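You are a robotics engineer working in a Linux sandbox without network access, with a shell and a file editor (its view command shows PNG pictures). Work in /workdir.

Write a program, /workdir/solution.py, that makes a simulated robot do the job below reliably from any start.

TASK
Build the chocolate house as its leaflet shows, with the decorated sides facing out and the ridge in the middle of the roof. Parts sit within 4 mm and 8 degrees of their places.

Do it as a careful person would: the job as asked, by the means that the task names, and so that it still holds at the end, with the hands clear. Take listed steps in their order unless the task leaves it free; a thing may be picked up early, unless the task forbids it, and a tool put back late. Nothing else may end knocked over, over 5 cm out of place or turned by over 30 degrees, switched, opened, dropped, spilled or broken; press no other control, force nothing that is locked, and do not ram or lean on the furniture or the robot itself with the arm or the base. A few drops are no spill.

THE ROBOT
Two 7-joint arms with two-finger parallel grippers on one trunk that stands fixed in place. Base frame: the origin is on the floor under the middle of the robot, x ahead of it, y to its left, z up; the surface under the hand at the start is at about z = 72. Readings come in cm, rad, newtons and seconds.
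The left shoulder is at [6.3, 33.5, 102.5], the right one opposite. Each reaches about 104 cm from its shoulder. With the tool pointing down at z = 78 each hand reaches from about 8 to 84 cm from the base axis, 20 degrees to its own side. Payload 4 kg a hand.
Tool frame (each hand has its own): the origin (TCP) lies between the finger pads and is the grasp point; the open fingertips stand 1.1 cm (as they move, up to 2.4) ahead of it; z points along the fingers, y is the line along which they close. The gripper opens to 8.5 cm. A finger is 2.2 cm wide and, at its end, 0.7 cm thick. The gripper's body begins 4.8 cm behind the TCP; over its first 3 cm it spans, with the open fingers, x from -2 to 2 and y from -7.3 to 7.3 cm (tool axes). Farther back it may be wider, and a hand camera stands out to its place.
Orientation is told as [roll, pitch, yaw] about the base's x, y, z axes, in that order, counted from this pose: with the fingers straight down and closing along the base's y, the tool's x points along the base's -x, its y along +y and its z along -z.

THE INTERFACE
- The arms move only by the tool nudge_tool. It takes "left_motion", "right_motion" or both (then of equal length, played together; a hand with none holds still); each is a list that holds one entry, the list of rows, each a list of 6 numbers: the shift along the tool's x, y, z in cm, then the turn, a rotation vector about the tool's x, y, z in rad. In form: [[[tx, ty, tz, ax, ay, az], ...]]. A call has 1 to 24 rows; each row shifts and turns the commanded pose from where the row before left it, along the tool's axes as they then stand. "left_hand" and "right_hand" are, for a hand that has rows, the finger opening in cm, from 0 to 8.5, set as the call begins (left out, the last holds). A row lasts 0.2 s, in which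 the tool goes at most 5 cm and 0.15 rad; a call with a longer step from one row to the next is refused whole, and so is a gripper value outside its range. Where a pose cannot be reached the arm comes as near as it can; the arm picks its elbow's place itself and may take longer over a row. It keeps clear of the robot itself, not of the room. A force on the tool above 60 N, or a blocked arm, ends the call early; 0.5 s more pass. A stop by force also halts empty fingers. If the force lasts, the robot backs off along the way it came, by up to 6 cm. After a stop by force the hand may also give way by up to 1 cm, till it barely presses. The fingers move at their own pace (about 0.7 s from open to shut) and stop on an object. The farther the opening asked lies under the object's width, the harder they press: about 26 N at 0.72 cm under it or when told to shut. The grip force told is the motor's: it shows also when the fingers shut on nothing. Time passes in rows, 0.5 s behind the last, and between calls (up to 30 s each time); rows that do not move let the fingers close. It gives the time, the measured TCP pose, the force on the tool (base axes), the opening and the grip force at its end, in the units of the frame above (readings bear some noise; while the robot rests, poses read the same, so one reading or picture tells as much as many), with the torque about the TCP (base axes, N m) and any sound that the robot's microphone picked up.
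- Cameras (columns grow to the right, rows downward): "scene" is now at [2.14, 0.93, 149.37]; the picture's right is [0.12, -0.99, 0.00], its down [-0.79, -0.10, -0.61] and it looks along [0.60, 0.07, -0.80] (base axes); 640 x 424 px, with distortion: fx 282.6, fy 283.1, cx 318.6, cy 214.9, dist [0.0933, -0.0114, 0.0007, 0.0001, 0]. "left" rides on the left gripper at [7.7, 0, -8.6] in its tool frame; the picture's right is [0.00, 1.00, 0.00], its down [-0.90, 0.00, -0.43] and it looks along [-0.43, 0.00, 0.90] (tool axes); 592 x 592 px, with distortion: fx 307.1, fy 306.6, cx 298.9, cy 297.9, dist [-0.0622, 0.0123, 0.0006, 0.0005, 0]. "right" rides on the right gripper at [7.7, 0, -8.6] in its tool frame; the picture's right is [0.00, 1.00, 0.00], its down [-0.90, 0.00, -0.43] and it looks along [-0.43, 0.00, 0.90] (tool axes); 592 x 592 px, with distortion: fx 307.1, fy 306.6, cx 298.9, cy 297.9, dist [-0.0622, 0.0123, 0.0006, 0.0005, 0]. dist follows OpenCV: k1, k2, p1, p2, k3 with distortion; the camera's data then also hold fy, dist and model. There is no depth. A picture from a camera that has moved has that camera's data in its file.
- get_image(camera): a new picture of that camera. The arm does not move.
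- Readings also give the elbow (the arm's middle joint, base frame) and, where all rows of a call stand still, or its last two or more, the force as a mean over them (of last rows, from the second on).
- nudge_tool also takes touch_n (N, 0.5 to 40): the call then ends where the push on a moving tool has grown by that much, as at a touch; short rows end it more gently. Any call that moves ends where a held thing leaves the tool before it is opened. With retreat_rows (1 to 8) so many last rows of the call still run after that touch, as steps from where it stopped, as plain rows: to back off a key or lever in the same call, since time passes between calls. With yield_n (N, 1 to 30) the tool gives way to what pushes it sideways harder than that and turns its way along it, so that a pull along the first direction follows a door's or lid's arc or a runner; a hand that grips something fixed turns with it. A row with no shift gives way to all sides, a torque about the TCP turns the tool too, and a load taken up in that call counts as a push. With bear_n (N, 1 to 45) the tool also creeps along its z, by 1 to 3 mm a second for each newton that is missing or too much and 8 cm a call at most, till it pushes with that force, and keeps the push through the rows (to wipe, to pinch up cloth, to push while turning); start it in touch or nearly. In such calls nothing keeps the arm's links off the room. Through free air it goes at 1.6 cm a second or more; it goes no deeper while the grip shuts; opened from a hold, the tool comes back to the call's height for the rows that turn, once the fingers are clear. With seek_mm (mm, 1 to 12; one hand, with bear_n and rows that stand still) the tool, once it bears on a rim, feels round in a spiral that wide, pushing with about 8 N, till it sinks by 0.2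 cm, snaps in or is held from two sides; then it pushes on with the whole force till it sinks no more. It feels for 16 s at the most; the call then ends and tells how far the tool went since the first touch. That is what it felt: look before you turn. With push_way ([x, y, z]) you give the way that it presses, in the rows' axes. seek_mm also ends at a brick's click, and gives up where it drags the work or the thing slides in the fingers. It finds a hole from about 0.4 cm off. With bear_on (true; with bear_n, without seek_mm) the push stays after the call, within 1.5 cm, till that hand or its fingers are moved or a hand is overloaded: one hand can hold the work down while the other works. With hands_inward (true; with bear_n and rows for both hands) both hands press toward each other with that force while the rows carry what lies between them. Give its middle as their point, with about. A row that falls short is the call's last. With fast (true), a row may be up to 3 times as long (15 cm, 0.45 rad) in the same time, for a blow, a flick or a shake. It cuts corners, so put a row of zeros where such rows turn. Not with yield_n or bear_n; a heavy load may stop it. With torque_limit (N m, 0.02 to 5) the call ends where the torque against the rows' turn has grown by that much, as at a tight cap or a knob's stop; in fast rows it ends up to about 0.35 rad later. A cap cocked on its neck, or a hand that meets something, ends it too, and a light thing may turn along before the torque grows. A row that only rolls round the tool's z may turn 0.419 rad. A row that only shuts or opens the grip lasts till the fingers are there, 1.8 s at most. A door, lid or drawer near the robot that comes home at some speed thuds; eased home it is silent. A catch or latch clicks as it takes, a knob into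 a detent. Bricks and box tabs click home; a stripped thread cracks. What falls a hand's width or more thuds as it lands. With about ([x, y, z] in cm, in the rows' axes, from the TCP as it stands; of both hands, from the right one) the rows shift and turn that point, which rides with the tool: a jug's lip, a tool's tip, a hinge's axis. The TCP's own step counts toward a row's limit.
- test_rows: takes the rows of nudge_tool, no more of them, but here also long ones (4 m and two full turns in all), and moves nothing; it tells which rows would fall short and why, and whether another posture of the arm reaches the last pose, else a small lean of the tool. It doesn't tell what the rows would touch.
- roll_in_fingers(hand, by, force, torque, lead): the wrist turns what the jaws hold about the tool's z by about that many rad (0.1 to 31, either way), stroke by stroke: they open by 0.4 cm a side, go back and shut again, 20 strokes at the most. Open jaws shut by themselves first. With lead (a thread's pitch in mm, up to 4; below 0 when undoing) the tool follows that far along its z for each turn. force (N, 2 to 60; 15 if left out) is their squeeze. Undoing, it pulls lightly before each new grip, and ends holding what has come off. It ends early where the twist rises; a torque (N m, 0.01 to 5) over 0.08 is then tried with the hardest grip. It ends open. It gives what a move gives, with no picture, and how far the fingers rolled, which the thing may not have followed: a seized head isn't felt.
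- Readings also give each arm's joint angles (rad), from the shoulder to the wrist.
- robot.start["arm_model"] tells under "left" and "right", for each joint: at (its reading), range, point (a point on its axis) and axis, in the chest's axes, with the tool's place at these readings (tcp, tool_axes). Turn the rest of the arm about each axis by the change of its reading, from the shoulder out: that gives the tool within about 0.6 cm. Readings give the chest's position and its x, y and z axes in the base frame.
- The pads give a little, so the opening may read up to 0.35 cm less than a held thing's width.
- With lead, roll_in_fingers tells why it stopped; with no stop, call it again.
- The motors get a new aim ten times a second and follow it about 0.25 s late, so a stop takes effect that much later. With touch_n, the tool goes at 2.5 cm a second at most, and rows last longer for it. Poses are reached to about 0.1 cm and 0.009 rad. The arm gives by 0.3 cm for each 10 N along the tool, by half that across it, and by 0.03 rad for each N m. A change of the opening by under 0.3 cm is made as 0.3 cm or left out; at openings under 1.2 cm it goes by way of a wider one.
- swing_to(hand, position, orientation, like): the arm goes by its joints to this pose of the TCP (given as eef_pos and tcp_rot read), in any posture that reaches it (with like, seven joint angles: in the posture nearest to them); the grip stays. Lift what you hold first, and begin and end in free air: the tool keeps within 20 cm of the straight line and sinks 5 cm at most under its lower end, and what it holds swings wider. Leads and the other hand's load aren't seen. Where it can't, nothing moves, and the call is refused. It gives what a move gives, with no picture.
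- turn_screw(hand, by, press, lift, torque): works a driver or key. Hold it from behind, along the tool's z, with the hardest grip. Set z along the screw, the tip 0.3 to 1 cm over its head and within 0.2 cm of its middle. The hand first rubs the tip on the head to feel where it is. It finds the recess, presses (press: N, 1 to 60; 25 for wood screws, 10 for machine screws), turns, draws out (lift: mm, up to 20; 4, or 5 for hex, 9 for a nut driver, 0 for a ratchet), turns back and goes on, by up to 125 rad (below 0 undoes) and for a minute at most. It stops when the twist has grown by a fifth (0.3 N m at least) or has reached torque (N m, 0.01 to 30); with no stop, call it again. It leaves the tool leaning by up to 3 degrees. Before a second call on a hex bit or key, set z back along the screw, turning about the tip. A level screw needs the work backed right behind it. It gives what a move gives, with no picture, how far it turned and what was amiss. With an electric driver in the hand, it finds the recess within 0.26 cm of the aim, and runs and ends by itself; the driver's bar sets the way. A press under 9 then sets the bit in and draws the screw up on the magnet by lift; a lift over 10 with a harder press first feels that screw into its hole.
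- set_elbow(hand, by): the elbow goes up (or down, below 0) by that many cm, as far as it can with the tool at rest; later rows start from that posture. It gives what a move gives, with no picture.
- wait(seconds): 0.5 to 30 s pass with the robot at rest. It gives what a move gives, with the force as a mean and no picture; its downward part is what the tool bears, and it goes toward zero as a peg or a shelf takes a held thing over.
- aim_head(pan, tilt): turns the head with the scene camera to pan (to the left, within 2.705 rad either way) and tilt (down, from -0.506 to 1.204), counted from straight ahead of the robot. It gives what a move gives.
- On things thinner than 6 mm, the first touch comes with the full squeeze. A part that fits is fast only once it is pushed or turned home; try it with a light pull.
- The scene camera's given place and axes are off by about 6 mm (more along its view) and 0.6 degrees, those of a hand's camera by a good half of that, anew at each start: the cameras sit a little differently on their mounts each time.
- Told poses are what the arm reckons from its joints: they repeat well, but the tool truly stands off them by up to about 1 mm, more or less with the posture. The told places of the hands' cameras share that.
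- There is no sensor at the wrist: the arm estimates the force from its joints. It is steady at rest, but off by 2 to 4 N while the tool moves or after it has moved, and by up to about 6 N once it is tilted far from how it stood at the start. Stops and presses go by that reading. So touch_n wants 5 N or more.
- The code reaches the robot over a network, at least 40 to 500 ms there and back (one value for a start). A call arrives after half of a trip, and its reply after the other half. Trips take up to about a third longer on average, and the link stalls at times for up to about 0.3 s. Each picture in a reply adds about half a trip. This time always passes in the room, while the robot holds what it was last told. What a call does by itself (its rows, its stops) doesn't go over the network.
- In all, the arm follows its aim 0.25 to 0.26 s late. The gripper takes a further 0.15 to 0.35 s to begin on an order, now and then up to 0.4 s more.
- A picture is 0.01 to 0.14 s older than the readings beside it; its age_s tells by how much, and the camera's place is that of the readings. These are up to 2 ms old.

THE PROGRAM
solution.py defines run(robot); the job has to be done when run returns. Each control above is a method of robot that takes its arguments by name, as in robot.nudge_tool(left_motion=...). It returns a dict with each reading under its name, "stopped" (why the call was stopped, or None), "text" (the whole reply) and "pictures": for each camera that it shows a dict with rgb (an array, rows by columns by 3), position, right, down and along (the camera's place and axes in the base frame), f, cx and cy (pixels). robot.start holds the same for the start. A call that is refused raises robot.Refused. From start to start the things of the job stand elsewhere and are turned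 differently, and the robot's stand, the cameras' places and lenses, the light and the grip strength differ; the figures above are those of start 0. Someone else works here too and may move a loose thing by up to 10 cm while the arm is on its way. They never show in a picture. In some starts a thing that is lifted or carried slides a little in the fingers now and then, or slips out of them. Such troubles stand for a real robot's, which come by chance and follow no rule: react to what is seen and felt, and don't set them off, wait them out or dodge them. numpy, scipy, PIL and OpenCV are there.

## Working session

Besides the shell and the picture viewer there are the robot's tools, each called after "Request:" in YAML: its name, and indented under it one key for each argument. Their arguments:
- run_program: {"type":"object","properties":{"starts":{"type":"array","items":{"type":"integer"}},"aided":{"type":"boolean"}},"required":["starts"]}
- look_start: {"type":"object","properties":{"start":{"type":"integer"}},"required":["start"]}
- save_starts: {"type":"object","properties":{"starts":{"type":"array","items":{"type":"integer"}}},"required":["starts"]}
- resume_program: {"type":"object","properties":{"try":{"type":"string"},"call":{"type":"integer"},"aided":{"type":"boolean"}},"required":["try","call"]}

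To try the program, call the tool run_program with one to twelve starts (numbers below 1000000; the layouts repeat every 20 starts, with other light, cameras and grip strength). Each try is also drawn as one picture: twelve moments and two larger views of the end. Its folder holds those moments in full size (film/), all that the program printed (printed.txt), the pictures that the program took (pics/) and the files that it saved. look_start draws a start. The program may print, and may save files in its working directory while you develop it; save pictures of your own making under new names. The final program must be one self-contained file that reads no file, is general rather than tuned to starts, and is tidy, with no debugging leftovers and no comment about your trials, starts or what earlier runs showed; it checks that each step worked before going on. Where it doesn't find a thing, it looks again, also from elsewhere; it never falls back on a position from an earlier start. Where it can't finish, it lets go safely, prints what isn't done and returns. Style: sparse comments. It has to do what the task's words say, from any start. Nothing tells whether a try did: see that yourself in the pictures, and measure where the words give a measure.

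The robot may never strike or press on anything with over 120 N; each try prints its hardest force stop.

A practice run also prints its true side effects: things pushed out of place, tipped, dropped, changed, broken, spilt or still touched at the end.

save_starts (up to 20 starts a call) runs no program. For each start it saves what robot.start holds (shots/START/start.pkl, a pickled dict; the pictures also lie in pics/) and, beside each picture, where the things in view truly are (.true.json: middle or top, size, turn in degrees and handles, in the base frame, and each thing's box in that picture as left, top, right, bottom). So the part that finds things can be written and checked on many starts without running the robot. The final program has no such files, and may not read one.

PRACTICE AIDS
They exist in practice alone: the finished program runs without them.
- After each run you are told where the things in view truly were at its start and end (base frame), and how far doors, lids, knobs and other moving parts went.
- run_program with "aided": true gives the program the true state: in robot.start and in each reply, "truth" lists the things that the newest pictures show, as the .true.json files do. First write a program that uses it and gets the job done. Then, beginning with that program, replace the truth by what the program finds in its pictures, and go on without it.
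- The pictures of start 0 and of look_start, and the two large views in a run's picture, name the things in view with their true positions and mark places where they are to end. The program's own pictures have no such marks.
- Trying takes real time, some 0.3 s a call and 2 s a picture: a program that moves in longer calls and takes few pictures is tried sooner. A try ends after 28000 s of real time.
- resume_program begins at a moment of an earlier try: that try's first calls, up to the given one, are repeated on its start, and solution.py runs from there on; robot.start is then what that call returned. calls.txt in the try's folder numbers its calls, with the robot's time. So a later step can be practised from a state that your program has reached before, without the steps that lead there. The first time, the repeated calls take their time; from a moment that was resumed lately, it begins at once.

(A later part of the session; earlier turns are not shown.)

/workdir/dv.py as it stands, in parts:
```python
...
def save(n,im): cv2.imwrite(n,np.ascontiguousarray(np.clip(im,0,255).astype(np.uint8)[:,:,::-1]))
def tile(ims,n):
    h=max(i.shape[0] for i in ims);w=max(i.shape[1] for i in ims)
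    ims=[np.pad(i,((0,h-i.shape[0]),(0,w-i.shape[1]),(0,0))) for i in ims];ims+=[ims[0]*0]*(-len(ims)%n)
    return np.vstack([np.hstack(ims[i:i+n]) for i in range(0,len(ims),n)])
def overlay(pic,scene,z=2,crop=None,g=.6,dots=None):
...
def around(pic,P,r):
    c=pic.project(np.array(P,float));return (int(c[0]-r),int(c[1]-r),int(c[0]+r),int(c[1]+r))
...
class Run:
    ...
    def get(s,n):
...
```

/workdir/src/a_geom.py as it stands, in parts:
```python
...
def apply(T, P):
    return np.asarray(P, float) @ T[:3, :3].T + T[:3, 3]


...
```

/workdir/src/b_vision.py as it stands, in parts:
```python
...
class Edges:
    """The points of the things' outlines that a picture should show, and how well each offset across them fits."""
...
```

Request:
run_program:
  starts: [1,3]
  aided: true

```text
start 1: the program ran to its end; ended at 1212 s after 867 calls; force stops 0; side effects: none; picture: runs/007_start1/film.png
truly, at the start (base frame, cm): chocolate house base middle [49.7, 3.3, 72.8], turned -96.0 degrees; chocolate gable middle [59.3, -20.2, 78.0], turned -90.0 degrees; chocolate gable middle [52.3, -20.2, 78.0], turned -90.0 degrees; chocolate wall middle [45.3, -20.1, 75.6], turned -90.0 degrees; chocolate wall middle [38.3, -20.1, 75.6], turned -90.0 degrees; chocolate door middle [42.1, 24.8, 75.3], turned -104.0 degrees; chocolate tree middle [35.1, 26.2, 76.4], turned -104.0 degrees; chocolate tree middle [33.5, 34.6, 76.4], turned -104.0 degrees; chocolate fence middle [44.1, 32.5, 74.7], turned -104.0 degrees; chocolate fence middle [39.1, 33.8, 74.7], turned -104.0 degrees; chocolate roof slab middle [55.6, 26.3, 76.2], turned -104.0 degrees; chocolate roof slab middle [49.3, 27.9, 76.2], turned -104.0 degrees; chocolate ridge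 middle [32.5, 4.2, 74.2], turned 4.0 degrees; wall holder middle [48.8, -20.2, 72.8], turned -90.0 degrees; roof holder middle [44.7, 29.1, 72.8], turned -104.0 degrees; chocolate house leaflet middle [77.9, 23.7, 85.3], turned -99.0 degrees
truly, at the end (base frame, cm): chocolate house base middle [49.8, 3.3, 72.8], turned -95.0 degrees; chocolate gable middle [56.4, 2.7, 78.0], turned 85.0 degrees; chocolate gable middle [47.0, 3.5, 78.0], turned -95.0 degrees; chocolate wall middle [51.3, -1.1, 75.6], turned -5.0 degrees; chocolate door middle [45.9, 3.7, 75.3], turned -95.0 degrees; chocolate tree middle [46.4, -4.6, 76.4], turned 175.0 degrees; chocolate tree middle [47.9, 11.7, 76.4], turned -5.0 degrees; chocolate fence middle [44.1, 32.5, 74.7], turned -104.0 degrees; chocolate fence middle [39.1, 33.8, 74.7], turned -104.0 degrees; chocolate roof slab middle [51.9, 5.7, 80.7], turned 175.0 degrees; chocolate roof slab middle [51.4, 0.5, 80.7], turned -5.0 degrees; chocolate ridge middle [51.8, 3.1, 84.8], turned 85.0 degrees; wide stock bag middle [42.0, 61.0, 76.0], turned 86.0 degrees; roof holder middle [44.7, 29.1, 72.8], turned -104.0 degrees; green tea sachet middle [40.5, 76.9, 72.3], turned 111.0 degrees; wall holder middle [48.8, -20.2, 72.8], turned -90.0 degrees
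[188] slid roof slab [ 0.06 -0.02  0.38] [ 0.9 -1.3  0.2]
[326] trouble in put: the tree does not go in
[372] trouble in put: the tree does not go in
[423] trouble in put: the tree does not go in
[471] trouble in put: the tree does not go in
[517] trouble in put: the tree does not go in
[569] trouble in put: the tree does not go in
[617] trouble in put: the tree does not go in
[665] trouble in put: the tree does not go in
[719] trouble in put: the tree does not go in
[764] trouble in put: the tree does not go in
[812] trouble in put: the tree does not go in
[862] trouble in put: the tree does not go in
[862] trouble in build: the tree does not go in
Not finished: the tree does not go in. Not in place: tree, fence, fence.
DEV built 9 calls 867 pics 324 sim 1212s real 2150s cpu 220s

start 3: the program ran to its end; ended at 756 s after 339 calls; force stops 0; side effects: none; picture: runs/007_start3/film.png
truly, at the start (base frame, cm): chocolate house base middle [48.9, -4.9, 72.8], turned -90.0 degrees; chocolate gable middle [62.0, -36.4, 78.0], turned -102.0 degrees; chocolate gable middle [55.1, -35.0, 78.0], turned -102.0 degrees; chocolate wall middle [48.3, -33.5, 75.6], turned -102.0 degrees; chocolate wall middle [41.4, -32.1, 75.6], turned -102.0 degrees; chocolate door middle [41.8, 12.9, 75.3], turned -99.0 degrees; chocolate tree middle [34.7, 13.6, 76.4], turned -99.0 degrees; chocolate tree middle [32.2, 21.7, 76.4], turned -99.0 degrees; chocolate fence middle [43.0, 20.8, 74.7], turned -99.0 degrees; chocolate fence middle [37.8, 21.6, 74.7], turned -99.0 degrees; chocolate roof slab middle [55.0, 15.8, 76.2], turned -99.0 degrees; chocolate roof slab middle [48.6, 16.7, 76.2], turned -99.0 degrees; chocolate ridge middle [32.8, -7.6,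 74.2], turned -151.0 degrees; wall holder middle [51.7, -34.3, 72.8], turned -102.0 degrees; roof holder middle [43.9, 17.4, 72.8], turned -99.0 degrees; chocolate house leaflet middle [72.3, 19.1, 85.3], turned -87.0 degrees
truly, at the end (base frame, cm): chocolate house base middle [48.9, -4.9, 72.8], turned -90.0 degrees; chocolate gable middle [46.2, -4.9, 78.0], turned -90.0 degrees; chocolate wall middle [50.9, -9.1, 75.6], turned 1.0 degrees; chocolate door middle [45.0, -5.0, 75.3], turned -90.0 degrees; chocolate tree middle [46.3, -13.2, 76.4], turned 90.0 degrees; chocolate tree middle [46.2, 3.3, 76.4], turned 0.0 degrees; chocolate fence middle [41.9, 0.3, 74.7], turned 90.0 degrees; chocolate fence middle [42.0, -10.1, 74.7], turned 90.0 degrees; chocolate roof slab middle [50.8, -2.3, 80.7], turned -180.0 degrees; chocolate roof slab middle [50.9, -7.5, 80.7], turned 0.0 degrees; chocolate ridge middle [50.7, -4.9, 84.8], turned 90.0 degrees; wide stock bag middle [42.0, 51.0, 76.0], turned 86.0 degrees; wall holder middle [51.7, -34.3, 72.8], turned -102.0 degrees; green tea sachet middle [40.6, 66.9, 72.3], turned 111.0 degrees; tub lid middle [37.1, 75.5, 77.4], turned 127.0 degrees; food tub middle [37.1, 75.5, 74.6], turned 127.0 degrees
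DEV built 12 calls 339 pics 110 sim 755s real 1001s cpu 81s
```

```bash
cat /tmp/fake_all.txt
```

```text
== 1 DEV built 12 calls 327 pics 110 sim 0s real 29s cpu 29s
== 2 DEV built 12 calls 324 pics 110 sim 0s real 29s cpu 29s
== 3 DEV built 12 calls 336 pics 110 sim 0s real 32s cpu 31s
== 4 DEV built 12 calls 328 pics 110 sim 0s real 33s cpu 33s
== 5 no truth leaflet
DEV built 12 calls 335 pics 110 sim 0s real 30s cpu 30s
== 6 DEV built 12 calls 336 pics 110 sim 0s real 30s cpu 30s
== 7 DEV built 12 calls 338 pics 110 sim 0s real 32s cpu 32s
== 8 DEV built 12 calls 326 pics 110 sim 0s real 31s cpu 31s
== 9 DEV built 12 calls 326 pics 110 sim 0s real 32s cpu 32s
== 10 no truth leaflet
DEV built 12 calls 324 pics 110 sim 0s real 32s cpu 32s
== 11 DEV built 12 calls 329 pics 110 sim 0s real 30s cpu 30s
== 12 unreach left [50.82 22.95 91.33] [[-0.56  0.53 -0.37  2.11 -1.15  0.68  3.05]]
unreach left [50.19 22.56 91.71] [[-0.75  0.57 -0.64  2.13 -1.05  0.54  3.05]]
DEV built 12 calls 324 pics 110 sim 0s real 30s cpu 30s
== 13 unreach left [46.88 13.16 99.85] [[-0.4   0.22 -0.48  2.18 -1.17  0.61  3.05]]
unreach left [ 47.55  13.14 101.74] [[-0.85  0.32 -1.04  2.17 -1.04  0.45  3.05]]
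DEV built 12 calls 351 pics 110 sim 0s real 36s cpu 36s
== 14 no truth wall holder
[390] trouble in build: no try brought it further
Not finished: no try brought it further. Not in place: door, roof slab, roof slab, ridge, tree, tree, fence, fence.
DEV built 4 calls 396 pics 140 sim 0s real 42s cpu 42s
== 15 no truth leaflet
DEV built 12 calls 338 pics 110 sim 0s real 36s cpu 35s
== 16 DEV built 12 calls 341 pics 110 sim 0s real 36s cpu 36s
== 17 DEV built 12 calls 326 pics 110 sim 0s real 28s cpu 28s
== 18 DEV built 12 calls 334 pics 110 sim 0s real 30s cpu 30s
== 19 [219] trouble in travel: there is no clear way for the right arm
[219] trouble in travel: there is no clear way for the right arm
[221] trouble in travel: there is no clear way for the right arm
[221] trouble in build: there is no clear way for the right arm
Not finished: there is no clear way for the right arm. Not in place: ridge, tree, tree, fence, fence.
DEV built 7 calls 229 pics 74 sim 0s real 44s cpu 44s
```

View /workdir/runs/007_start3/film.png

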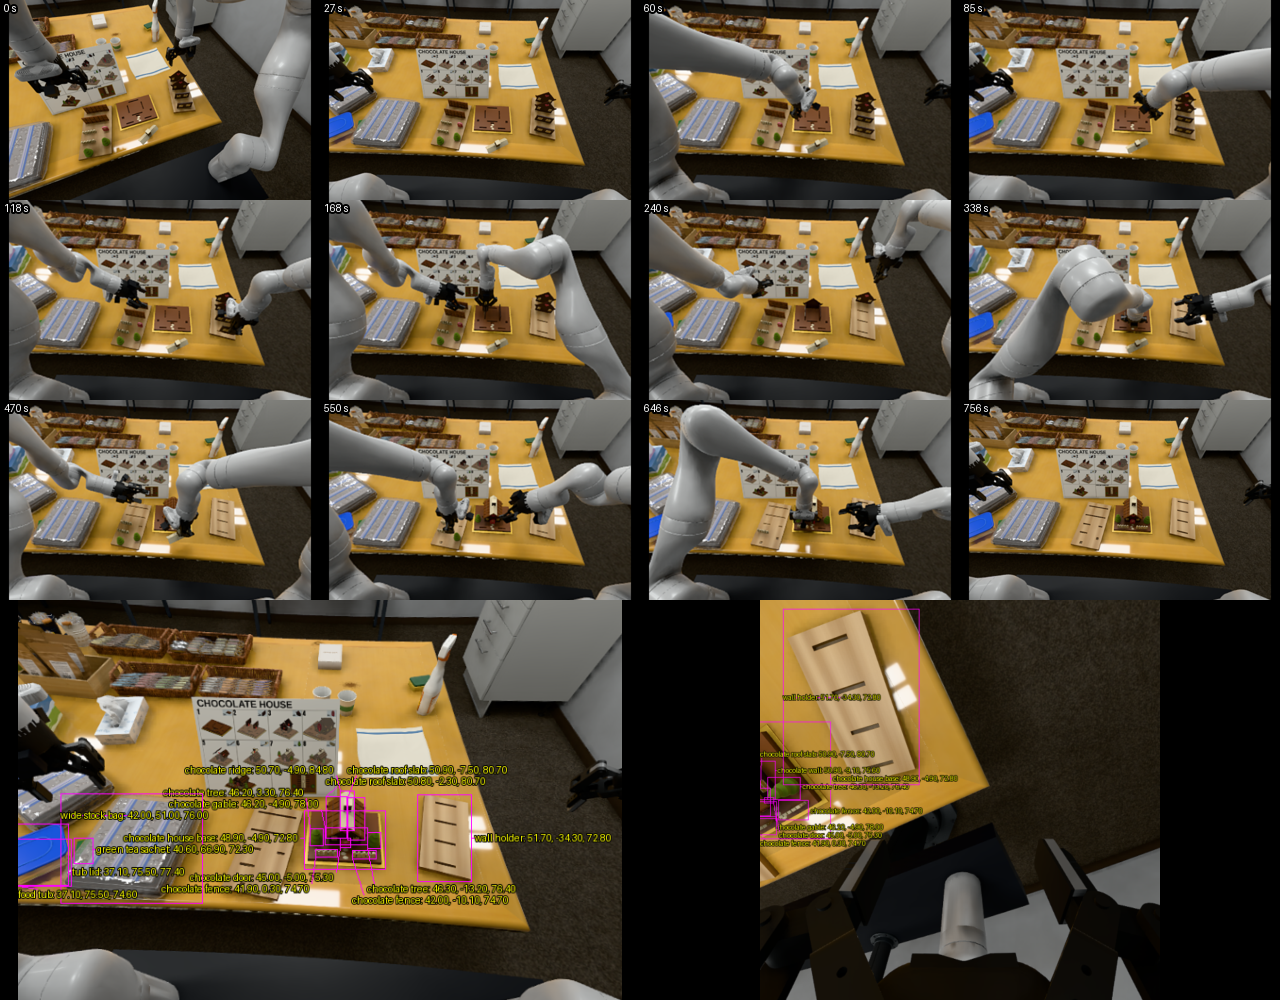

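```bash
cd /workdir && awk '/TAKE#.* tree/{c++} c>=2' runs/007_start1/log.txt | head -90 | cut -c1-230
```

```text
[267 466s] TAKE#362 tree left cost 1.4 lean 0  at [35.19 26.24 73.57] grip [0.   0.56 3.29] [ 0.   -0.26 -0.97] [1. 0. 0.] q [ 0.21  0.69 -0.03  2.08  0.04  0.64 -0.02] -> [ 0.84  1.01 -0.04  1.22  0.25  1.11  0.67]
[267 466s]   travel#363 left [36.61 25.84 88.24] q [ 0.2   0.43 -0.04  1.94  0.03  1.03 -0.01]
[268 469s]     nudge l 3 [47.88 13.02 85.36] d [ 0. -0.  5.] err [-0.02 -0.01 -0.03] 0.2 q [ 0.62  0.58  0.49  1.85 -0.7   0.84 -1.17] w 4.97 F [0.0, 0.4, -1.6] 
[269 472s]     nudge l 13 [36.57 25.79 88.25] d [-11.27  12.82   2.88] err [-0.04 -0.05  0.01] 0.4 q [ 0.42  0.43  0.24  1.95 -0.09  1.03  0.12] w 4.97 F [0.5, -0.3, -0.8] 
[269 472s]   travel#364 right [ 44.81 -27.25  88.  ] q [-0.57  0.82 -0.05  1.95 -0.97  1.26  1.32]
[270 478s]     nudge r 22 [ 44.9  -27.3   87.91] d [  1.28 -20.34  -5.14] err [ 0.09 -0.05 -0.09] 0.5 q [-0.78  0.86 -0.34  1.94 -0.84  1.1   1.2 ] w 8.51 F [-3.0, -4.0, -4.2] 
[270 478s]   watch 4.8s True [ 51.79 -35.21  92.76]
[271 478s]  fit#366 [93] 0.83 older 212/216 fence 44/72 fence 47/72 tree 61/69 | holder [-0.01  0.04  0.08] [0.1 0.  0. ]
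[272 479s]     nudge l 2 [36.58 25.82 84.24] d [ 0.03  0.03 -3.95] err [-0.03 -0.02 -0.04] 0.3 q [ 0.4   0.51  0.23  2.   -0.12  0.91  0.15] w 4.97 F [1.2, -0.8, 0.3] 
[273 483s]     nudge l 15 [35.78 26.11 76.98] d [-0.81  0.27 -7.3 ] err [0.01 0.02 0.04] 0.4 q [ 0.36  0.66  0.18  2.07 -0.15  0.68  0.19] w 4.97 F [0.0, -0.5, 0.8] 
[274 483s]  fit#368 [94] 0.81 older 121/128 fence 15/26 fence 37/51 tree 55/69 | holder [0.05 0.01 0.06] [ 0.   0.1 -0. ]
[275 486s]     nudge l 4 [35.77 26.12 77.02] d [0. 0. 0.] err [-0.01  0.01  0.04] 0.1 q [ 0.36  0.66  0.18  2.07 -0.15  0.68  0.19] w 3.53 F [-0.2, -0.5, 1.3] 
[276 487s]     nudge l 3 [35.77 26.18 78.48] d [-0.  -0.   1.5] err [ 0.    0.06 -0.04] 0.1 q [ 0.37  0.62  0.19  2.07 -0.14  0.72  0.18] w 3.53 F [0.1, -1.6, -0.5] 
[276 487s] PUT#369 tree base [ 8.2 -2.6  0. ] q [ 0.84  1.01 -0.04  1.22  0.25  1.11  0.67]
[276 487s]   travel#370 left [48.1  -8.52 81.16] q [ 0.85  1.02 -0.05  0.99  0.24  1.32  0.71]
[277 488s]     nudge l 2 [35.77 26.12 80.94] d [0.  0.  2.5] err [ 0.   -0.06 -0.04] 0.1 q [ 0.38  0.57  0.2   2.05 -0.13  0.79  0.17] w 3.53 F [-0.4, -0.7, -1.6] 
[278 491s]     nudge l 11 [38.27  1.29 86.21] d [  2.37 -24.8    5.22] err [ 0.13 -0.03  0.05] 0.3 q [ 0.83  0.67 -0.1   1.58  0.26  1.11  0.61] w 3.53 F [1.3, -0.4, 1.1] 
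[279 497s]     nudge l 24 [46.11 -6.54 82.13] d [ 7.87 -7.84 -4.04] err [-0.03  0.01 -0.04] 0.4 q [ 0.83  0.95 -0.09  1.13  0.26  1.27  0.67] w 3.53 F [-0.4, 0.2, 0.0] 
[280 498s]     nudge l 6 [48.14 -8.54 81.09] d [ 1.97 -1.95 -1.02] err [ 0.06 -0.05 -0.02] 0.1 q [ 0.84  1.03 -0.09  0.98  0.26  1.33  0.69] w 3.53 F [1.2, 0.5, -0.1] 
[282 498s]  fit#373 [95, 96] 0.92 base 549/561  slab 19/33 wall 60/68 gable 1/2 gable 28/30 ridge 25/42 | base [-0.12  0.07  0.16] [ 0.2 -0.1  0.2]; slack [-0.09  0.09 -0.11] [ 0.1 -0.  -0.3]
[282 498s]  fit#375 [95, 96] 0.80 tree 82/95 | pads [0.01 0.01 0.01] [-0.4 -0.   0.1]
[282 498s]  fit#376 [95, 96] 0.83 tree 84/93 | pads [ 0.    0.02 -0.01] [-0.4 -2.   0.1]
[282 498s]  fit#377 [95, 96] 0.81 tree 84/96 | pads [-0.04 -0.    0.03] [-0.   0.5  0.1]
[282 498s]  fit#378 [95, 96] 0.83 tree 84/93 | pads [ 0.01  0.02 -0.01] [-0.4 -2.   0.1]
[282 498s]  fit#379 [95, 96] 0.80 tree 83/96 | pads [-0.04 -0.01  0.03] [-0.   0.5  0.1]
[282 498s]  fit#380 [95, 96] 0.84 tree 83/91 | pads [ 0.01  0.02 -0.02] [-0.5 -2.1  0.2]
[282 498s]  fit#381 [95, 96] 0.80 tree 83/96 | pads [-0.05 -0.01  0.03] [0.  0.6 0. ]
[282 498s]  HOLD#374  [0.01 0.01 0.01] [-0.4 -0.   0.1] TRUE off [ 0.08 -0.01  0.16] yaw 175.0/175 tilt 1/0
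[283 504s]     nudge l 11 [46.43 -5.12 78.49] d [-1.71  3.38 -2.6 ] err [ 0.    0.04 -0.  ] 0.1 q [ 0.82  0.97 -0.08  1.21  0.28  1.16  0.65] w 3.47 F [0.1, -0.9, 0.4] 
[285 504s]  fit#384 [97, 98] 0.87 base 506/547  slab 20/38 door 1/1 wall 97/108 gable 31/33 ridge 66/95 | base [ 0.02 -0.01  0.15] [ 0.2 -0.  -0. ]; slack [-0.11  0.09 -0.06] [ 0.1  0.  -0.2]
[285 504s]  fit#386 [97, 98] 0.54 tree 58/100 | pads [ 0.03 -0.03  0.05] [ 0.1 -0.2 -0. ]
[285 504s]  fit#387 [97, 98] 0.68 tree 77/105 | pads [0.05 0.   0.15] [-0.1 -1.9  0. ]
[285 504s]  fit#388 [97, 98] 0.71 tree 72/94 | pads [ 0.03  0.02 -0.05] [-0.1 -1.6  0. ]
[285 504s]  fit#389 [97, 98] 0.66 tree 74/104 | pads [0.07 0.   0.1 ] [-0.1 -3.4  0. ]
[285 504s]  fit#390 [97, 98] 0.72 tree 68/87 | pads [ 0.03  0.01 -0.06] [ 0.  -1.4 -0. ]
[285 504s]  fit#391 [97, 98] 0.65 tree 74/106 | pads [0.09 0.   0.09] [-0.  -3.7  0. ]
[285 504s]  fit#392 [97, 98] 0.68 tree 65/87 | pads [ 0.02  0.01 -0.05] [ 0.1 -1.3 -0. ]
[285 504s]  HOLD#385  [ 0.03 -0.03  0.05] [ 0.1 -0.2 -0. ] TRUE off [ 0.1  -0.    0.21] yaw 179.0/175 tilt 1/0
[286 507s]     nudge l 1 [46.32 -5.3  78.62] d [-0.04 -0.03  0.04] err [-0.07 -0.15  0.09] 0.2 q [ 0.82  0.97 -0.08  1.21  0.28  1.16  0.65] w 3.47 F [1.0, -1.3, 0.4] 
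[287 508s]     nudge l 7 [46.4  -5.25 78.05] d [ 0.07  0.15 -1.34] err [ 0.01 -0.1   0.77] 0.2 q [ 0.82  0.98 -0.08  1.21  0.28  1.15  0.65] w 3.47 F [1.5, -0.2, 1.5] stopped in row 6 (left hand): the force on the tool changed by 
[288 510s]     nudge l 2 [46.39 -5.17 78.67] d [ 0.  -0.   0.6] err [-0.01  0.08  0.02] 0.5 q [ 0.82  0.96 -0.09  1.22  0.28  1.15  0.65] w 3.47 F [1.4, -0.3, -0.5] 
[290 510s]  fit#395 [99, 100] 0.86 base 501/542  slab 17/39 door 1/1 wall 92/111 gable 32/33 ridge 66/90 | base [-0.    0.02  0.14] [ 0.1 -0.   0. ]; slack [-0.1   0.04 -0.07] [ 0.   0.  -0.1]
[290 510s]  fit#397 [99, 100] 0.78 tree 89/106 | pads [0.02 0.   0.12] [-0.2 -0.4  0.1]
[290 510s]  fit#398 [99, 100] 0.68 tree 80/109 | pads [-0.02  0.    0.18] [-0.3 -0.3  0.1]
[290 510s]  fit#399 [99, 100] 0.73 tree 86/110 | pads [ 0.02 -0.   -0.01] [-0.   0.5  0. ]
[290 510s]  fit#400 [99, 100] 0.67 tree 78/108 | pads [-0.04  0.    0.19] [-0.3 -0.1  0.1]
[290 510s]  fit#401 [99, 100] 0.74 tree 87/110 | pads [ 0.03 -0.   -0.03] [-0.   0.3  0. ]
[290 510s]  fit#402 [99, 100] 0.68 tree 78/106 | pads [-0.01  0.01  0.16] [-0.3 -0.7  0.1]
[290 510s]  fit#403 [99, 100] 0.74 tree 87/109 | pads [ 0.01 -0.    0.  ] [-0.   0.7  0. ]
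[290 510s]  HOLD#396  [0.02 0.   0.12] [-0.2 -0.4  0.1] TRUE off [ 0.07 -0.15  0.16] yaw 179.0/175 tilt 1/0
[291 512s]     nudge l 1 [46.38 -5.15 78.62] d [ 0.02  0.01 -0.02] err [-0.03  0.01 -0.03] 0.1 q [ 0.82  0.96 -0.09  1.22  0.28  1.15  0.65] w 3.47 F [1.2, -0.3, -0.3] 
[292 514s]     nudge l 7 [46.4  -5.23 78.05] d [ 0.03 -0.01 -1.22] err [-0.01 -0.07  0.65] 0.1 q [ 0.82  0.97 -0.09  1.22  0.28  1.14  0.65] w 3.47 F [1.6, -0.7, 1.1] stopped in row 7 (left hand): the force on the tool changed by 
[293 515s]     nudge l 2 [46.36 -5.15 78.66] d [ 0.  -0.   0.6] err [-0.04  0.08  0.01] 0.1 q [ 0.81  0.96 -0.09  1.22  0.28  1.15  0.65] w 3.47 F [0.7, -0.3, -1.2] 
[295 515s]  fit#406 [101, 102] 0.86 base 507/547  slab 20/40 wall 89/110 gable 32/33 ridge 69/92 | base [ 0.01 -0.    0.14] [ 0.1  0.  -0. ]; slack [-0.1   0.08 -0.07] [ 0.1  0.  -0.2]
[295 515s]  fit#408 [101, 102] 0.73 tree 85/108 | pads [ 0.02 -0.02 -0.  ] [-0.1  0.1  0. ]
[295 515s]  fit#409 [101, 102] 0.68 tree 79/108 | pads [-0.01 -0.01  0.02] [-0.2  0.1  0. ]
[295 515s]  fit#410 [101, 102] 0.75 tree 86/107 | pads [ 0.03 -0.   -0.03] [0.  0.1 0. ]
[295 515s]  fit#411 [101, 102] 0.69 tree 80/108 | pads [ 0.   -0.01  0.01] [-0.2  0.1  0.1]
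[295 515s]  fit#412 [101, 102] 0.73 tree 85/108 | pads [ 0.01  0.   -0.01] [ 0.1  0.2 -0. ]
[295 515s]  fit#413 [101, 102] 0.69 tree 78/105 | pads [ 0.   -0.02  0.01] [ 0.  -0.3 -0. ]
[295 515s]  fit#414 [101, 102] 0.72 tree 84/108 | pads [ 0.01  0.   -0.01] [ 0.   0.1 -0. ]
[295 515s]  HOLD#407  [ 0.02 -0.02 -0.  ] [-0.1  0.1  0. ] TRUE off [ 0.05 -0.05  0.15] yaw 179.0/175 tilt 1/0
[296 518s]     nudge l 1 [46.36 -5.26 78.63] d [ 0.01 -0.13 -0.02] err [-0.01  0.02 -0.01] 0.1 q [ 0.82  0.97 -0.09  1.21  0.28  1.15  0.65] w 3.47 F [0.1, -0.6, -0.5] 
[297 520s]     nudge l 7 [46.42 -5.23 78.08] d [ 0.01 -0.02 -1.24] err [0.05 0.05 0.69] 0.1 q [ 0.82  0.98 -0.09  1.21  0.28  1.14  0.65] w 3.47 F [-0.2, 0.1, 0.9] stopped in row 6 (left hand): the force on the tool changed by as 
[298 521s]     nudge l 2 [46.45 -5.35 78.69] d [0.  0.  0.6] err [ 0.03 -0.12  0.01] 0.0 q [ 0.82  0.97 -0.09  1.21  0.28  1.15  0.65] w 3.47 F [-0.7, -0.5, -0.2] 
[300 521s]  fit#417 [103, 104] 0.89 base 521/550  slab 25/41 door 3/4 wall 93/105 gable 33/33 ridge 66/92 | base [-0.03 -0.01  0.14] [0.2 0.  0. ]; slack [-0.08  0.06 -0.05] [ 0.1 -0.  -0.2]
[300 521s]  fit#419 [103, 104] 0.69 tree 79/107 | pads [-0.    0.03  0.02] [ 0.1 -0.2 -0. ]
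[300 521s]  fit#420 [103, 104] 0.70 tree 76/101 | pads [-0.03  0.06  0.01] [-0.1 -2.3 -0. ]
[300 521s]  fit#421 [103, 104] 0.73 tree 79/100 | pads [-0.02 -0.    0.02] [ 0.1 -0.5 -0. ]
[300 521s]  fit#422 [103, 104] 0.73 tree 78/99 | pads [-0.02  0.05 -0.01] [-0.  -2.9 -0. ]
[300 521s]  fit#423 [103, 104] 0.75 tree 80/99 | pads [-0.03  0.    0.03] [ 0.   0.2 -0. ]
[300 521s]  fit#424 [103, 104] 0.69 tree 76/102 | pads [-0.04  0.05 -0.  ] [-0.  -2.8 -0. ]
[300 521s]  fit#425 [103, 104] 0.73 tree 79/100 | pads [-0.02  0.    0.02] [ 0.1  0.1 -0. ]
[300 521s]  HOLD#418  [-0.    0.03  0.02] [ 0.1 -0.2 -0. ] TRUE off [ 0.11 -0.04  0.17] yaw 179.0/175 tilt 1/0
[301 524s]     nudge l 1 [46.41 -5.03 78.71] d [-0.03  0.33 -0.05] err [-0.01 -0.01  0.07] 0.1 q [ 0.81  0.96 -0.09  1.22  0.28  1.15  0.65] w 3.47 F [0.0, -0.9, -0.9] 
[302 525s]     nudge l 7 [46.43 -4.98 78.21] d [ 0.01  0.01 -1.32] err [0.01 0.04 0.82] 0.1 q [ 0.81  0.97 -0.09  1.22  0.28  1.14  0.65] w 3.47 F [-0.1, -0.9, 0.8] stopped in row 5 (left hand): the force on the tool changed by as
[303 526s]     nudge l 2 [46.43 -4.94 78.86] d [0.  0.  0.6] err [0.   0.04 0.05] 0.0 q [ 0.81  0.96 -0.09  1.22  0.28  1.15  0.65] w 3.47 F [0.6, -0.3, -0.5] 
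[305 526s]  fit#428 [105, 106] 0.86 base 528/567  slab 16/41 door 1/1 wall 102/126 gable 32/35 ridge 65/88 | base [0.02 0.01 0.14] [ 0.1 -0.   0. ]; slack [-0.09  0.05 -0.08] [ 0.   0.  -0.2]
[305 526s]  fit#430 [105, 106] 0.71 tree 83/109 | pads [-0.07  0.    0.05] [-0.3  0.   0.1]
[305 526s]  fit#431 [105, 106] 0.69 tree 75/101 | pads [-0.04  0.    0.02] [-0.3 -1.2  0. ]
[305 526s]  fit#432 [105, 106] 0.72 tree 85/110 | pads [-0.05 -0.01  0.05] [0.  1.1 0. ]
[305 526s]  fit#433 [105, 106] 0.72 tree 79/102 | pads [-0.04  0.    0.01] [-0.3 -1.7  0.1]
[305 526s]  fit#434 [105, 106] 0.74 tree 86/109 | pads [-0.05 -0.01  0.05] [ 0.1  0.9 -0. ]
[305 526s]  fit#435 [105, 106] 0.72 tree 79/101 | pads [-0.03  0.   -0.  ] [-0.3 -2.2  0. ]
[305 526s]  fit#436 [105, 106] 0.74 tree 86/109 | pads [-0.06 -0.01  0.07] [ 0.   1.7 -0. ]
[305 526s]  HOLD#429  [-0.07  0.    0.05] [-0.3  0.   0.1] TRUE off [0.1  0.05 0.11] yaw 179.0/175 tilt 1/0
[306 529s]     nudge l 1 [46.22 -5.27 78.71] d [-0.19 -0.28 -0.17] err [-0.02 -0.05  0.02] 0.3 q [ 0.82  0.96 -0.08  1.23  0.29  1.14  0.64] w 3.47 F [0.6, 0.0, -0.1] 
[308 529s]  fit#439 [107, 108] 0.87 base 511/550  slab 23/39 wall 95/115 gable 32/34 ridge 68/95 | base [-0.04 -0.01  0.14] [ 0.3  0.1 -0.1]; slack [-0.09  0.12 -0.03] [ 0.1  0.  -0.2]
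[308 529s]  fit#441 [107, 108] 0.76 tree 89/109 | pads [-0.03 -0.01  0.07] [-0.2 -0.1  0.1]
[308 529s]  fit#442 [107, 108] 0.74 tree 86/108 | pads [-0.   -0.01  0.05] [-0.3 -0.8  0.1]
```

```bash
cd /workdir && cat > g11.py <<'E'
from dv import *
r=Run('007_start1')
ims=[]
for n in (375,386,408):
    k=r.get(n);t=k['things'][0]
    for p in k['pictures']:
        crop=around(p,apply(t.pose,(0,0,1.5)),55 if p is k['pictures'][1] else 110)
        z=420/(crop[2]-crop[0])
        ims.append(overlay(p,None,z,crop,.55));ims.append(overlay(p,k['scene'],z,crop,.55,Edges(p,k['things'],k['scene'])))
save('v/a.png',tile(ims,4))
for i in (94,95,97,99,101,120,200,300,324):
    print(i,[(x['name'][-5:],x['centre'],x['yaw'],x['tilt']) for x in r.truth[i] if x['name'].endswith(('tree','base'))])
E
python3 g11.py; grep -E "nudge l 7|nudge l 6" runs/007_start1/log.txt | sed -n 5,40p | cut -c1-100; tail -12 runs/007_start1/log.txt | cut -c1-260
```

```text
94 [(' base', [49.7, 3.3, 72.8], -95.0, 0), (' tree', [35.1, 26.2, 76.4], -104.0, 0), (' tree', [47.9, 11.7, 76.4], -6.0, 0)]
95 [(' base', [49.7, 3.3, 72.8], -95.0, 0), (' tree', [48.1, -8.0, 80.4], 175.0, 1), (' tree', [47.9, 11.7, 76.4], -6.0, 0)]
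97 [(' base', [49.7, 3.3, 72.8], -95.0, 0), (' tree', [46.4, -4.5, 77.6], 179.0, 1), (' tree', [47.9, 11.7, 76.4], -6.0, 0)]
99 [(' base', [49.7, 3.3, 72.8], -95.0, 0), (' tree', [46.4, -4.5, 77.8], 179.0, 1), (' tree', [47.9, 11.7, 76.4], -6.0, 0)]
101 [(' base', [49.7, 3.3, 72.8], -95.0, 0), (' tree', [46.4, -4.6, 77.8], 179.0, 1), (' tree', [47.9, 11.7, 76.4], -6.0, 0)]
120 [(' base', [49.7, 3.3, 72.8], -95.0, 0), (' tree', [46.4, -4.6, 77.8], 179.0, 0), (' tree', [47.9, 11.7, 76.4], -6.0, 0)]
200 [(' base', [49.7, 3.3, 72.8], -95.0, 0), (' tree', [46.4, -4.4, 77.9], 180.0, 2), (' tree', [47.9, 11.7, 76.4], -6.0, 0)]
300 [(' base', [49.7, 3.3, 72.8], -95.0, 0), (' tree', [46.6, -4.6, 77.9], -179.0, 2), (' tree', [47.9, 11.7, 76.4], -6.0, 0)]
324 [(' base', [49.7, 3.3, 72.8], -95.0, 0), (' tree', [46.4, -4.8, 77.9], -179.0, 2), (' tree', [47.9, 11.7, 76.4], -6.0, 0)]
[222 392s]     nudge l 7 [29.85  6.86 88.74] d [-22.12   1.87  -2.59] err [-0.05  0.03  0.06] 0.3 q 
[237 419s]     nudge l 7 [51.83  3.08 88.76] d [ 0.08  0.04 -2.85] err [-0.04 -0.05  0.02] 0.3 q [ 0
[243 427s]     nudge l 6 [51.88  3.12 91.39] d [ 0.   -0.03  3.5 ] err [-0.01  0.05 -0.02] 0.1 q [ 0
[263 462s]     nudge l 7 [47.96 12.21 76.96] d [-0.03  0.   -1.29] err [ 0.    0.02 -0.04] 0.2 q [ 0
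[265 466s]     nudge l 6 [47.9  13.03 80.39] d [-0.01  0.86  3.39] err [-0.06 -0.04  0.03] 0.1 q [ 0
[280 498s]     nudge l 6 [48.14 -8.54 81.09] d [ 1.97 -1.95 -1.02] err [ 0.06 -0.05 -0.02] 0.1 q [ 0
[287 508s]     nudge l 7 [46.4  -5.25 78.05] d [ 0.07  0.15 -1.34] err [ 0.01 -0.1   0.77] 0.2 q [ 0
[292 514s]     nudge l 7 [46.4  -5.23 78.05] d [ 0.03 -0.01 -1.22] err [-0.01 -0.07  0.65] 0.1 q [ 0
[297 520s]     nudge l 7 [46.42 -5.23 78.08] d [ 0.01 -0.02 -1.24] err [0.05 0.05 0.69] 0.1 q [ 0.82
[302 525s]     nudge l 7 [46.43 -4.98 78.21] d [ 0.01  0.01 -1.32] err [0.01 0.04 0.82] 0.1 q [ 0.81
[310 534s]     nudge l 6 [46.19 -5.16 78.22] d [-0.05  0.04 -1.17] err [-0.    0.06  0.74] 0.3 q [ 0
[315 539s]     nudge l 7 [46.54 -5.25 78.22] d [ 0.09 -0.07 -1.28] err [-0.02  0.03  0.77] 0.1 q [ 0
[320 545s]     nudge l 7 [46.4  -5.48 78.2 ] d [-0.01  0.07 -1.24] err [0.04 0.01 0.77] 0.2 q [ 0.82
[325 551s]     nudge l 7 [46.42 -5.04 78.21] d [ 0.02  0.   -1.29] err [ 0.   -0.03  0.76] 0.2 q [ 0
[336 569s]     nudge l 7 [46.36 -5.24 78.05] d [ 0.12  0.05 -1.26] err [-0.03 -0.08  0.65] 0.5 q [ 0
[341 574s]     nudge l 7 [46.35 -5.23 78.04] d [-0.02 -0.08 -1.3 ] err [-0.03 -0.04  0.64] 0.5 q [ 0
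[346 580s]     nudge l 7 [46.37 -5.24 78.04] d [ 0.02  0.06 -1.24] err [-0.02  0.05  0.64] 0.2 q [ 0
[351 586s]     nudge l 7 [46.45 -5.05 78.21] d [ 0.02 -0.12 -1.28] err [0.06 0.02 0.79] 0.1 q [ 0.81
[356 591s]     nudge l 7 [46.37 -5.23 78.05] d [ 0.03  0.04 -1.26] err [ 0.13 -0.06  0.65] 0.1 q [ 0
[361 597s]     nudge l 7 [46.55 -5.24 78.22] d [-0.01  0.01 -1.21] err [ 0.01 -0.03  0.8 ] 0.2 q [ 0
[366 602s]     nudge l 7 [46.34 -5.49 78.21] d [ 0.01  0.02 -1.22] err [-0.01 -0.03  0.77] 0.4 q [ 0
[371 608s]     nudge l 7 [46.38 -5.06 78.2 ] d [-0.09  0.   -1.2 ] err [-0.03 -0.06  0.71] 0.4 q [ 0
[387 637s]     nudge l 7 [46.38 -5.21 78.04] d [ 0.1  -0.01 -1.25] err [-0.02 -0.02  0.6 ] 0.3 q [ 0
[392 643s]     nudge l 7 [46.39 -5.24 78.05] d [ 0.01  0.05 -1.24] err [-0.02  0.02  0.59] 0.4 q [ 0
[397 649s]     nudge l 7 [46.32 -5.41 78.21] d [ 0.03 -0.03 -1.2 ] err [-0.06 -0.02  0.77] 0.3 q [ 0
[402 655s]     nudge l 7 [46.34 -5.24 78.05] d [-0.02  0.03 -1.29] err [-0.07 -0.09  0.62] 0.3 q [ 0
[407 661s]     nudge l 7 [46.35 -5.22 78.06] d [-0.01 -0.06 -1.21] err [0.12 0.03 0.59] 0.2 q [ 0.81
[412 666s]     nudge l 7 [46.6  -5.28 78.2 ] d [ 0.06 -0.   -1.27] err [ 0.05 -0.02  0.79] 0.1 q [ 0
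[417 672s]     nudge l 7 [46.39 -5.53 78.21] d [-0.01 -0.02 -1.24] err [ 0.04 -0.02  0.81] 0.3 q [ 0
[422 678s]     nudge l 7 [46.38 -5.09 78.2 ] d [ 0.06 -0.01 -1.31] err [-0.01 -0.06  0.79] 0.3 q [ 0
[435 699s]     nudge l 7 [46.34 -5.28 78.07] d [ 0.1   0.02 -1.35] err [-0.03 -0.05  0.66] 0.2 q [ 0
[440 704s]     nudge l 7 [46.38 -5.21 78.03] d [-0.   -0.07 -1.31] err [-0.01  0.03  0.62] 0.3 q [ 0
[445 710s]     nudge l 7 [46.43 -5.4  78.18] d [-0.06  0.05 -1.29] err [ 0.05 -0.03  0.74] 0.7 q [ 0
[450 715s]     nudge l 7 [46.35 -5.21 78.04] d [ 0.01  0.02 -1.31] err [-0.03 -0.05  0.64] 0.3 q [ 0
[455 721s]     nudge l 7 [46.33 -5.22 78.06] d [-0.01 -0.03 -1.29] err [0.12 0.   0.67] 0.1 q [ 0.81
[460 727s]     nudge l 6 [46.55 -5.21 78.17] d [ 0.04  0.04 -1.18] err [-0.02  0.05  0.75] 0.1 q [ 0
[859 1195s]  fit#1648 [323, 324] 0.75 tree 57/68 | pads [ 0.03  0.   -0.03] [-0.  -0.3 -0. ]
[859 1195s]  HOLD#1641  [-0.03 -0.01 -0.  ] [-0.1  0.1  0. ] TRUE off [ 0.05 -0.09  0.11] yaw -179.0/175 tilt 2/1
[860 1197s]     nudge l 1 [46.47 -5.05 78.67] d [ 0.07  0.46 -0.1 ] err [-0.01 -0.06  0.09] 0.2 q [ 0.77  0.97 -0.18  1.21  0.35  1.16  0.61] w 3.47 F [0.2, -1.0, 0.2] 
[861 1199s]     nudge l 7 [46.43 -5.03 78.11] d [ 0.01  0.06 -1.34] err [-0.05 -0.04  0.78] 0.1 q [ 0.77  0.98 -0.18  1.22  0.35  1.15  0.6 ] w 3.47 F [0.9, -1.5, -0.4] stopped in row 6 (left hand): the force on the tool changed by as much as was asked; the co
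[862 1200s]     nudge l 2 [46.45 -4.96 78.66] d [0.  0.  0.6] err [ 0.02  0.07 -0.05] 0.2 q [ 0.77  0.97 -0.18  1.22  0.35  1.16  0.61] w 3.47 F [1.2, 0.4, -1.5] 
[862 1200s] TROUBLE in put the tree does not go in
[862 1200s] TROUBLE in build the tree does not go in
[863 1201s]     nudge l 6 [46.43 -5.1  78.04] d [ 0.    0.   -2.34] err [-0.02 -0.14  1.72] 0.1 q [ 0.77  0.98 -0.18  1.22  0.35  1.15  0.6 ] w 3.47 F [0.1, -1.3, 1.0] stopped in row 4 (left hand): the force on the tool changed by as much as was asked; the com
[864 1203s]     nudge l 4 [46.45 -4.98 78.02] d [0. 0. 0.] err [ 0.02  0.12 -0.02] 0.1 q [ 0.77  0.98 -0.18  1.22  0.35  1.15  0.61] w 5.04 F [0.3, -0.4, -0.4] 
[865 1205s]     nudge l 6 [46.4  -5.89 81.35] d [-0.1  -0.84  3.4 ] err [ 0.05 -0.07 -0.07] 0.2 q [ 0.78  0.95 -0.18  1.17  0.34  1.23  0.62] w 5.08 F [1.4, -1.8, 0.1] 
[866 1207s]     nudge l 5 [42.99 -6.67 89.4 ] d [-3.41 -0.81  8.  ] err [-0.    0.03  0.05] 0.6 q [ 0.81  0.83 -0.21  1.15  0.31  1.39  0.6 ] w 5.04 F [0.5, -0.8, 0.2] 
[867 1212s]     nudge l 24 [ 37.17  47.87 104.72] d [-5.89 54.54 15.34] err [ 0.07  0.   -0.02] 0.3 q [-0.14  0.09  0.35  1.76 -0.04  1.29  0.05] w 5.08 F [0.7, -1.6, 0.0] 
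```

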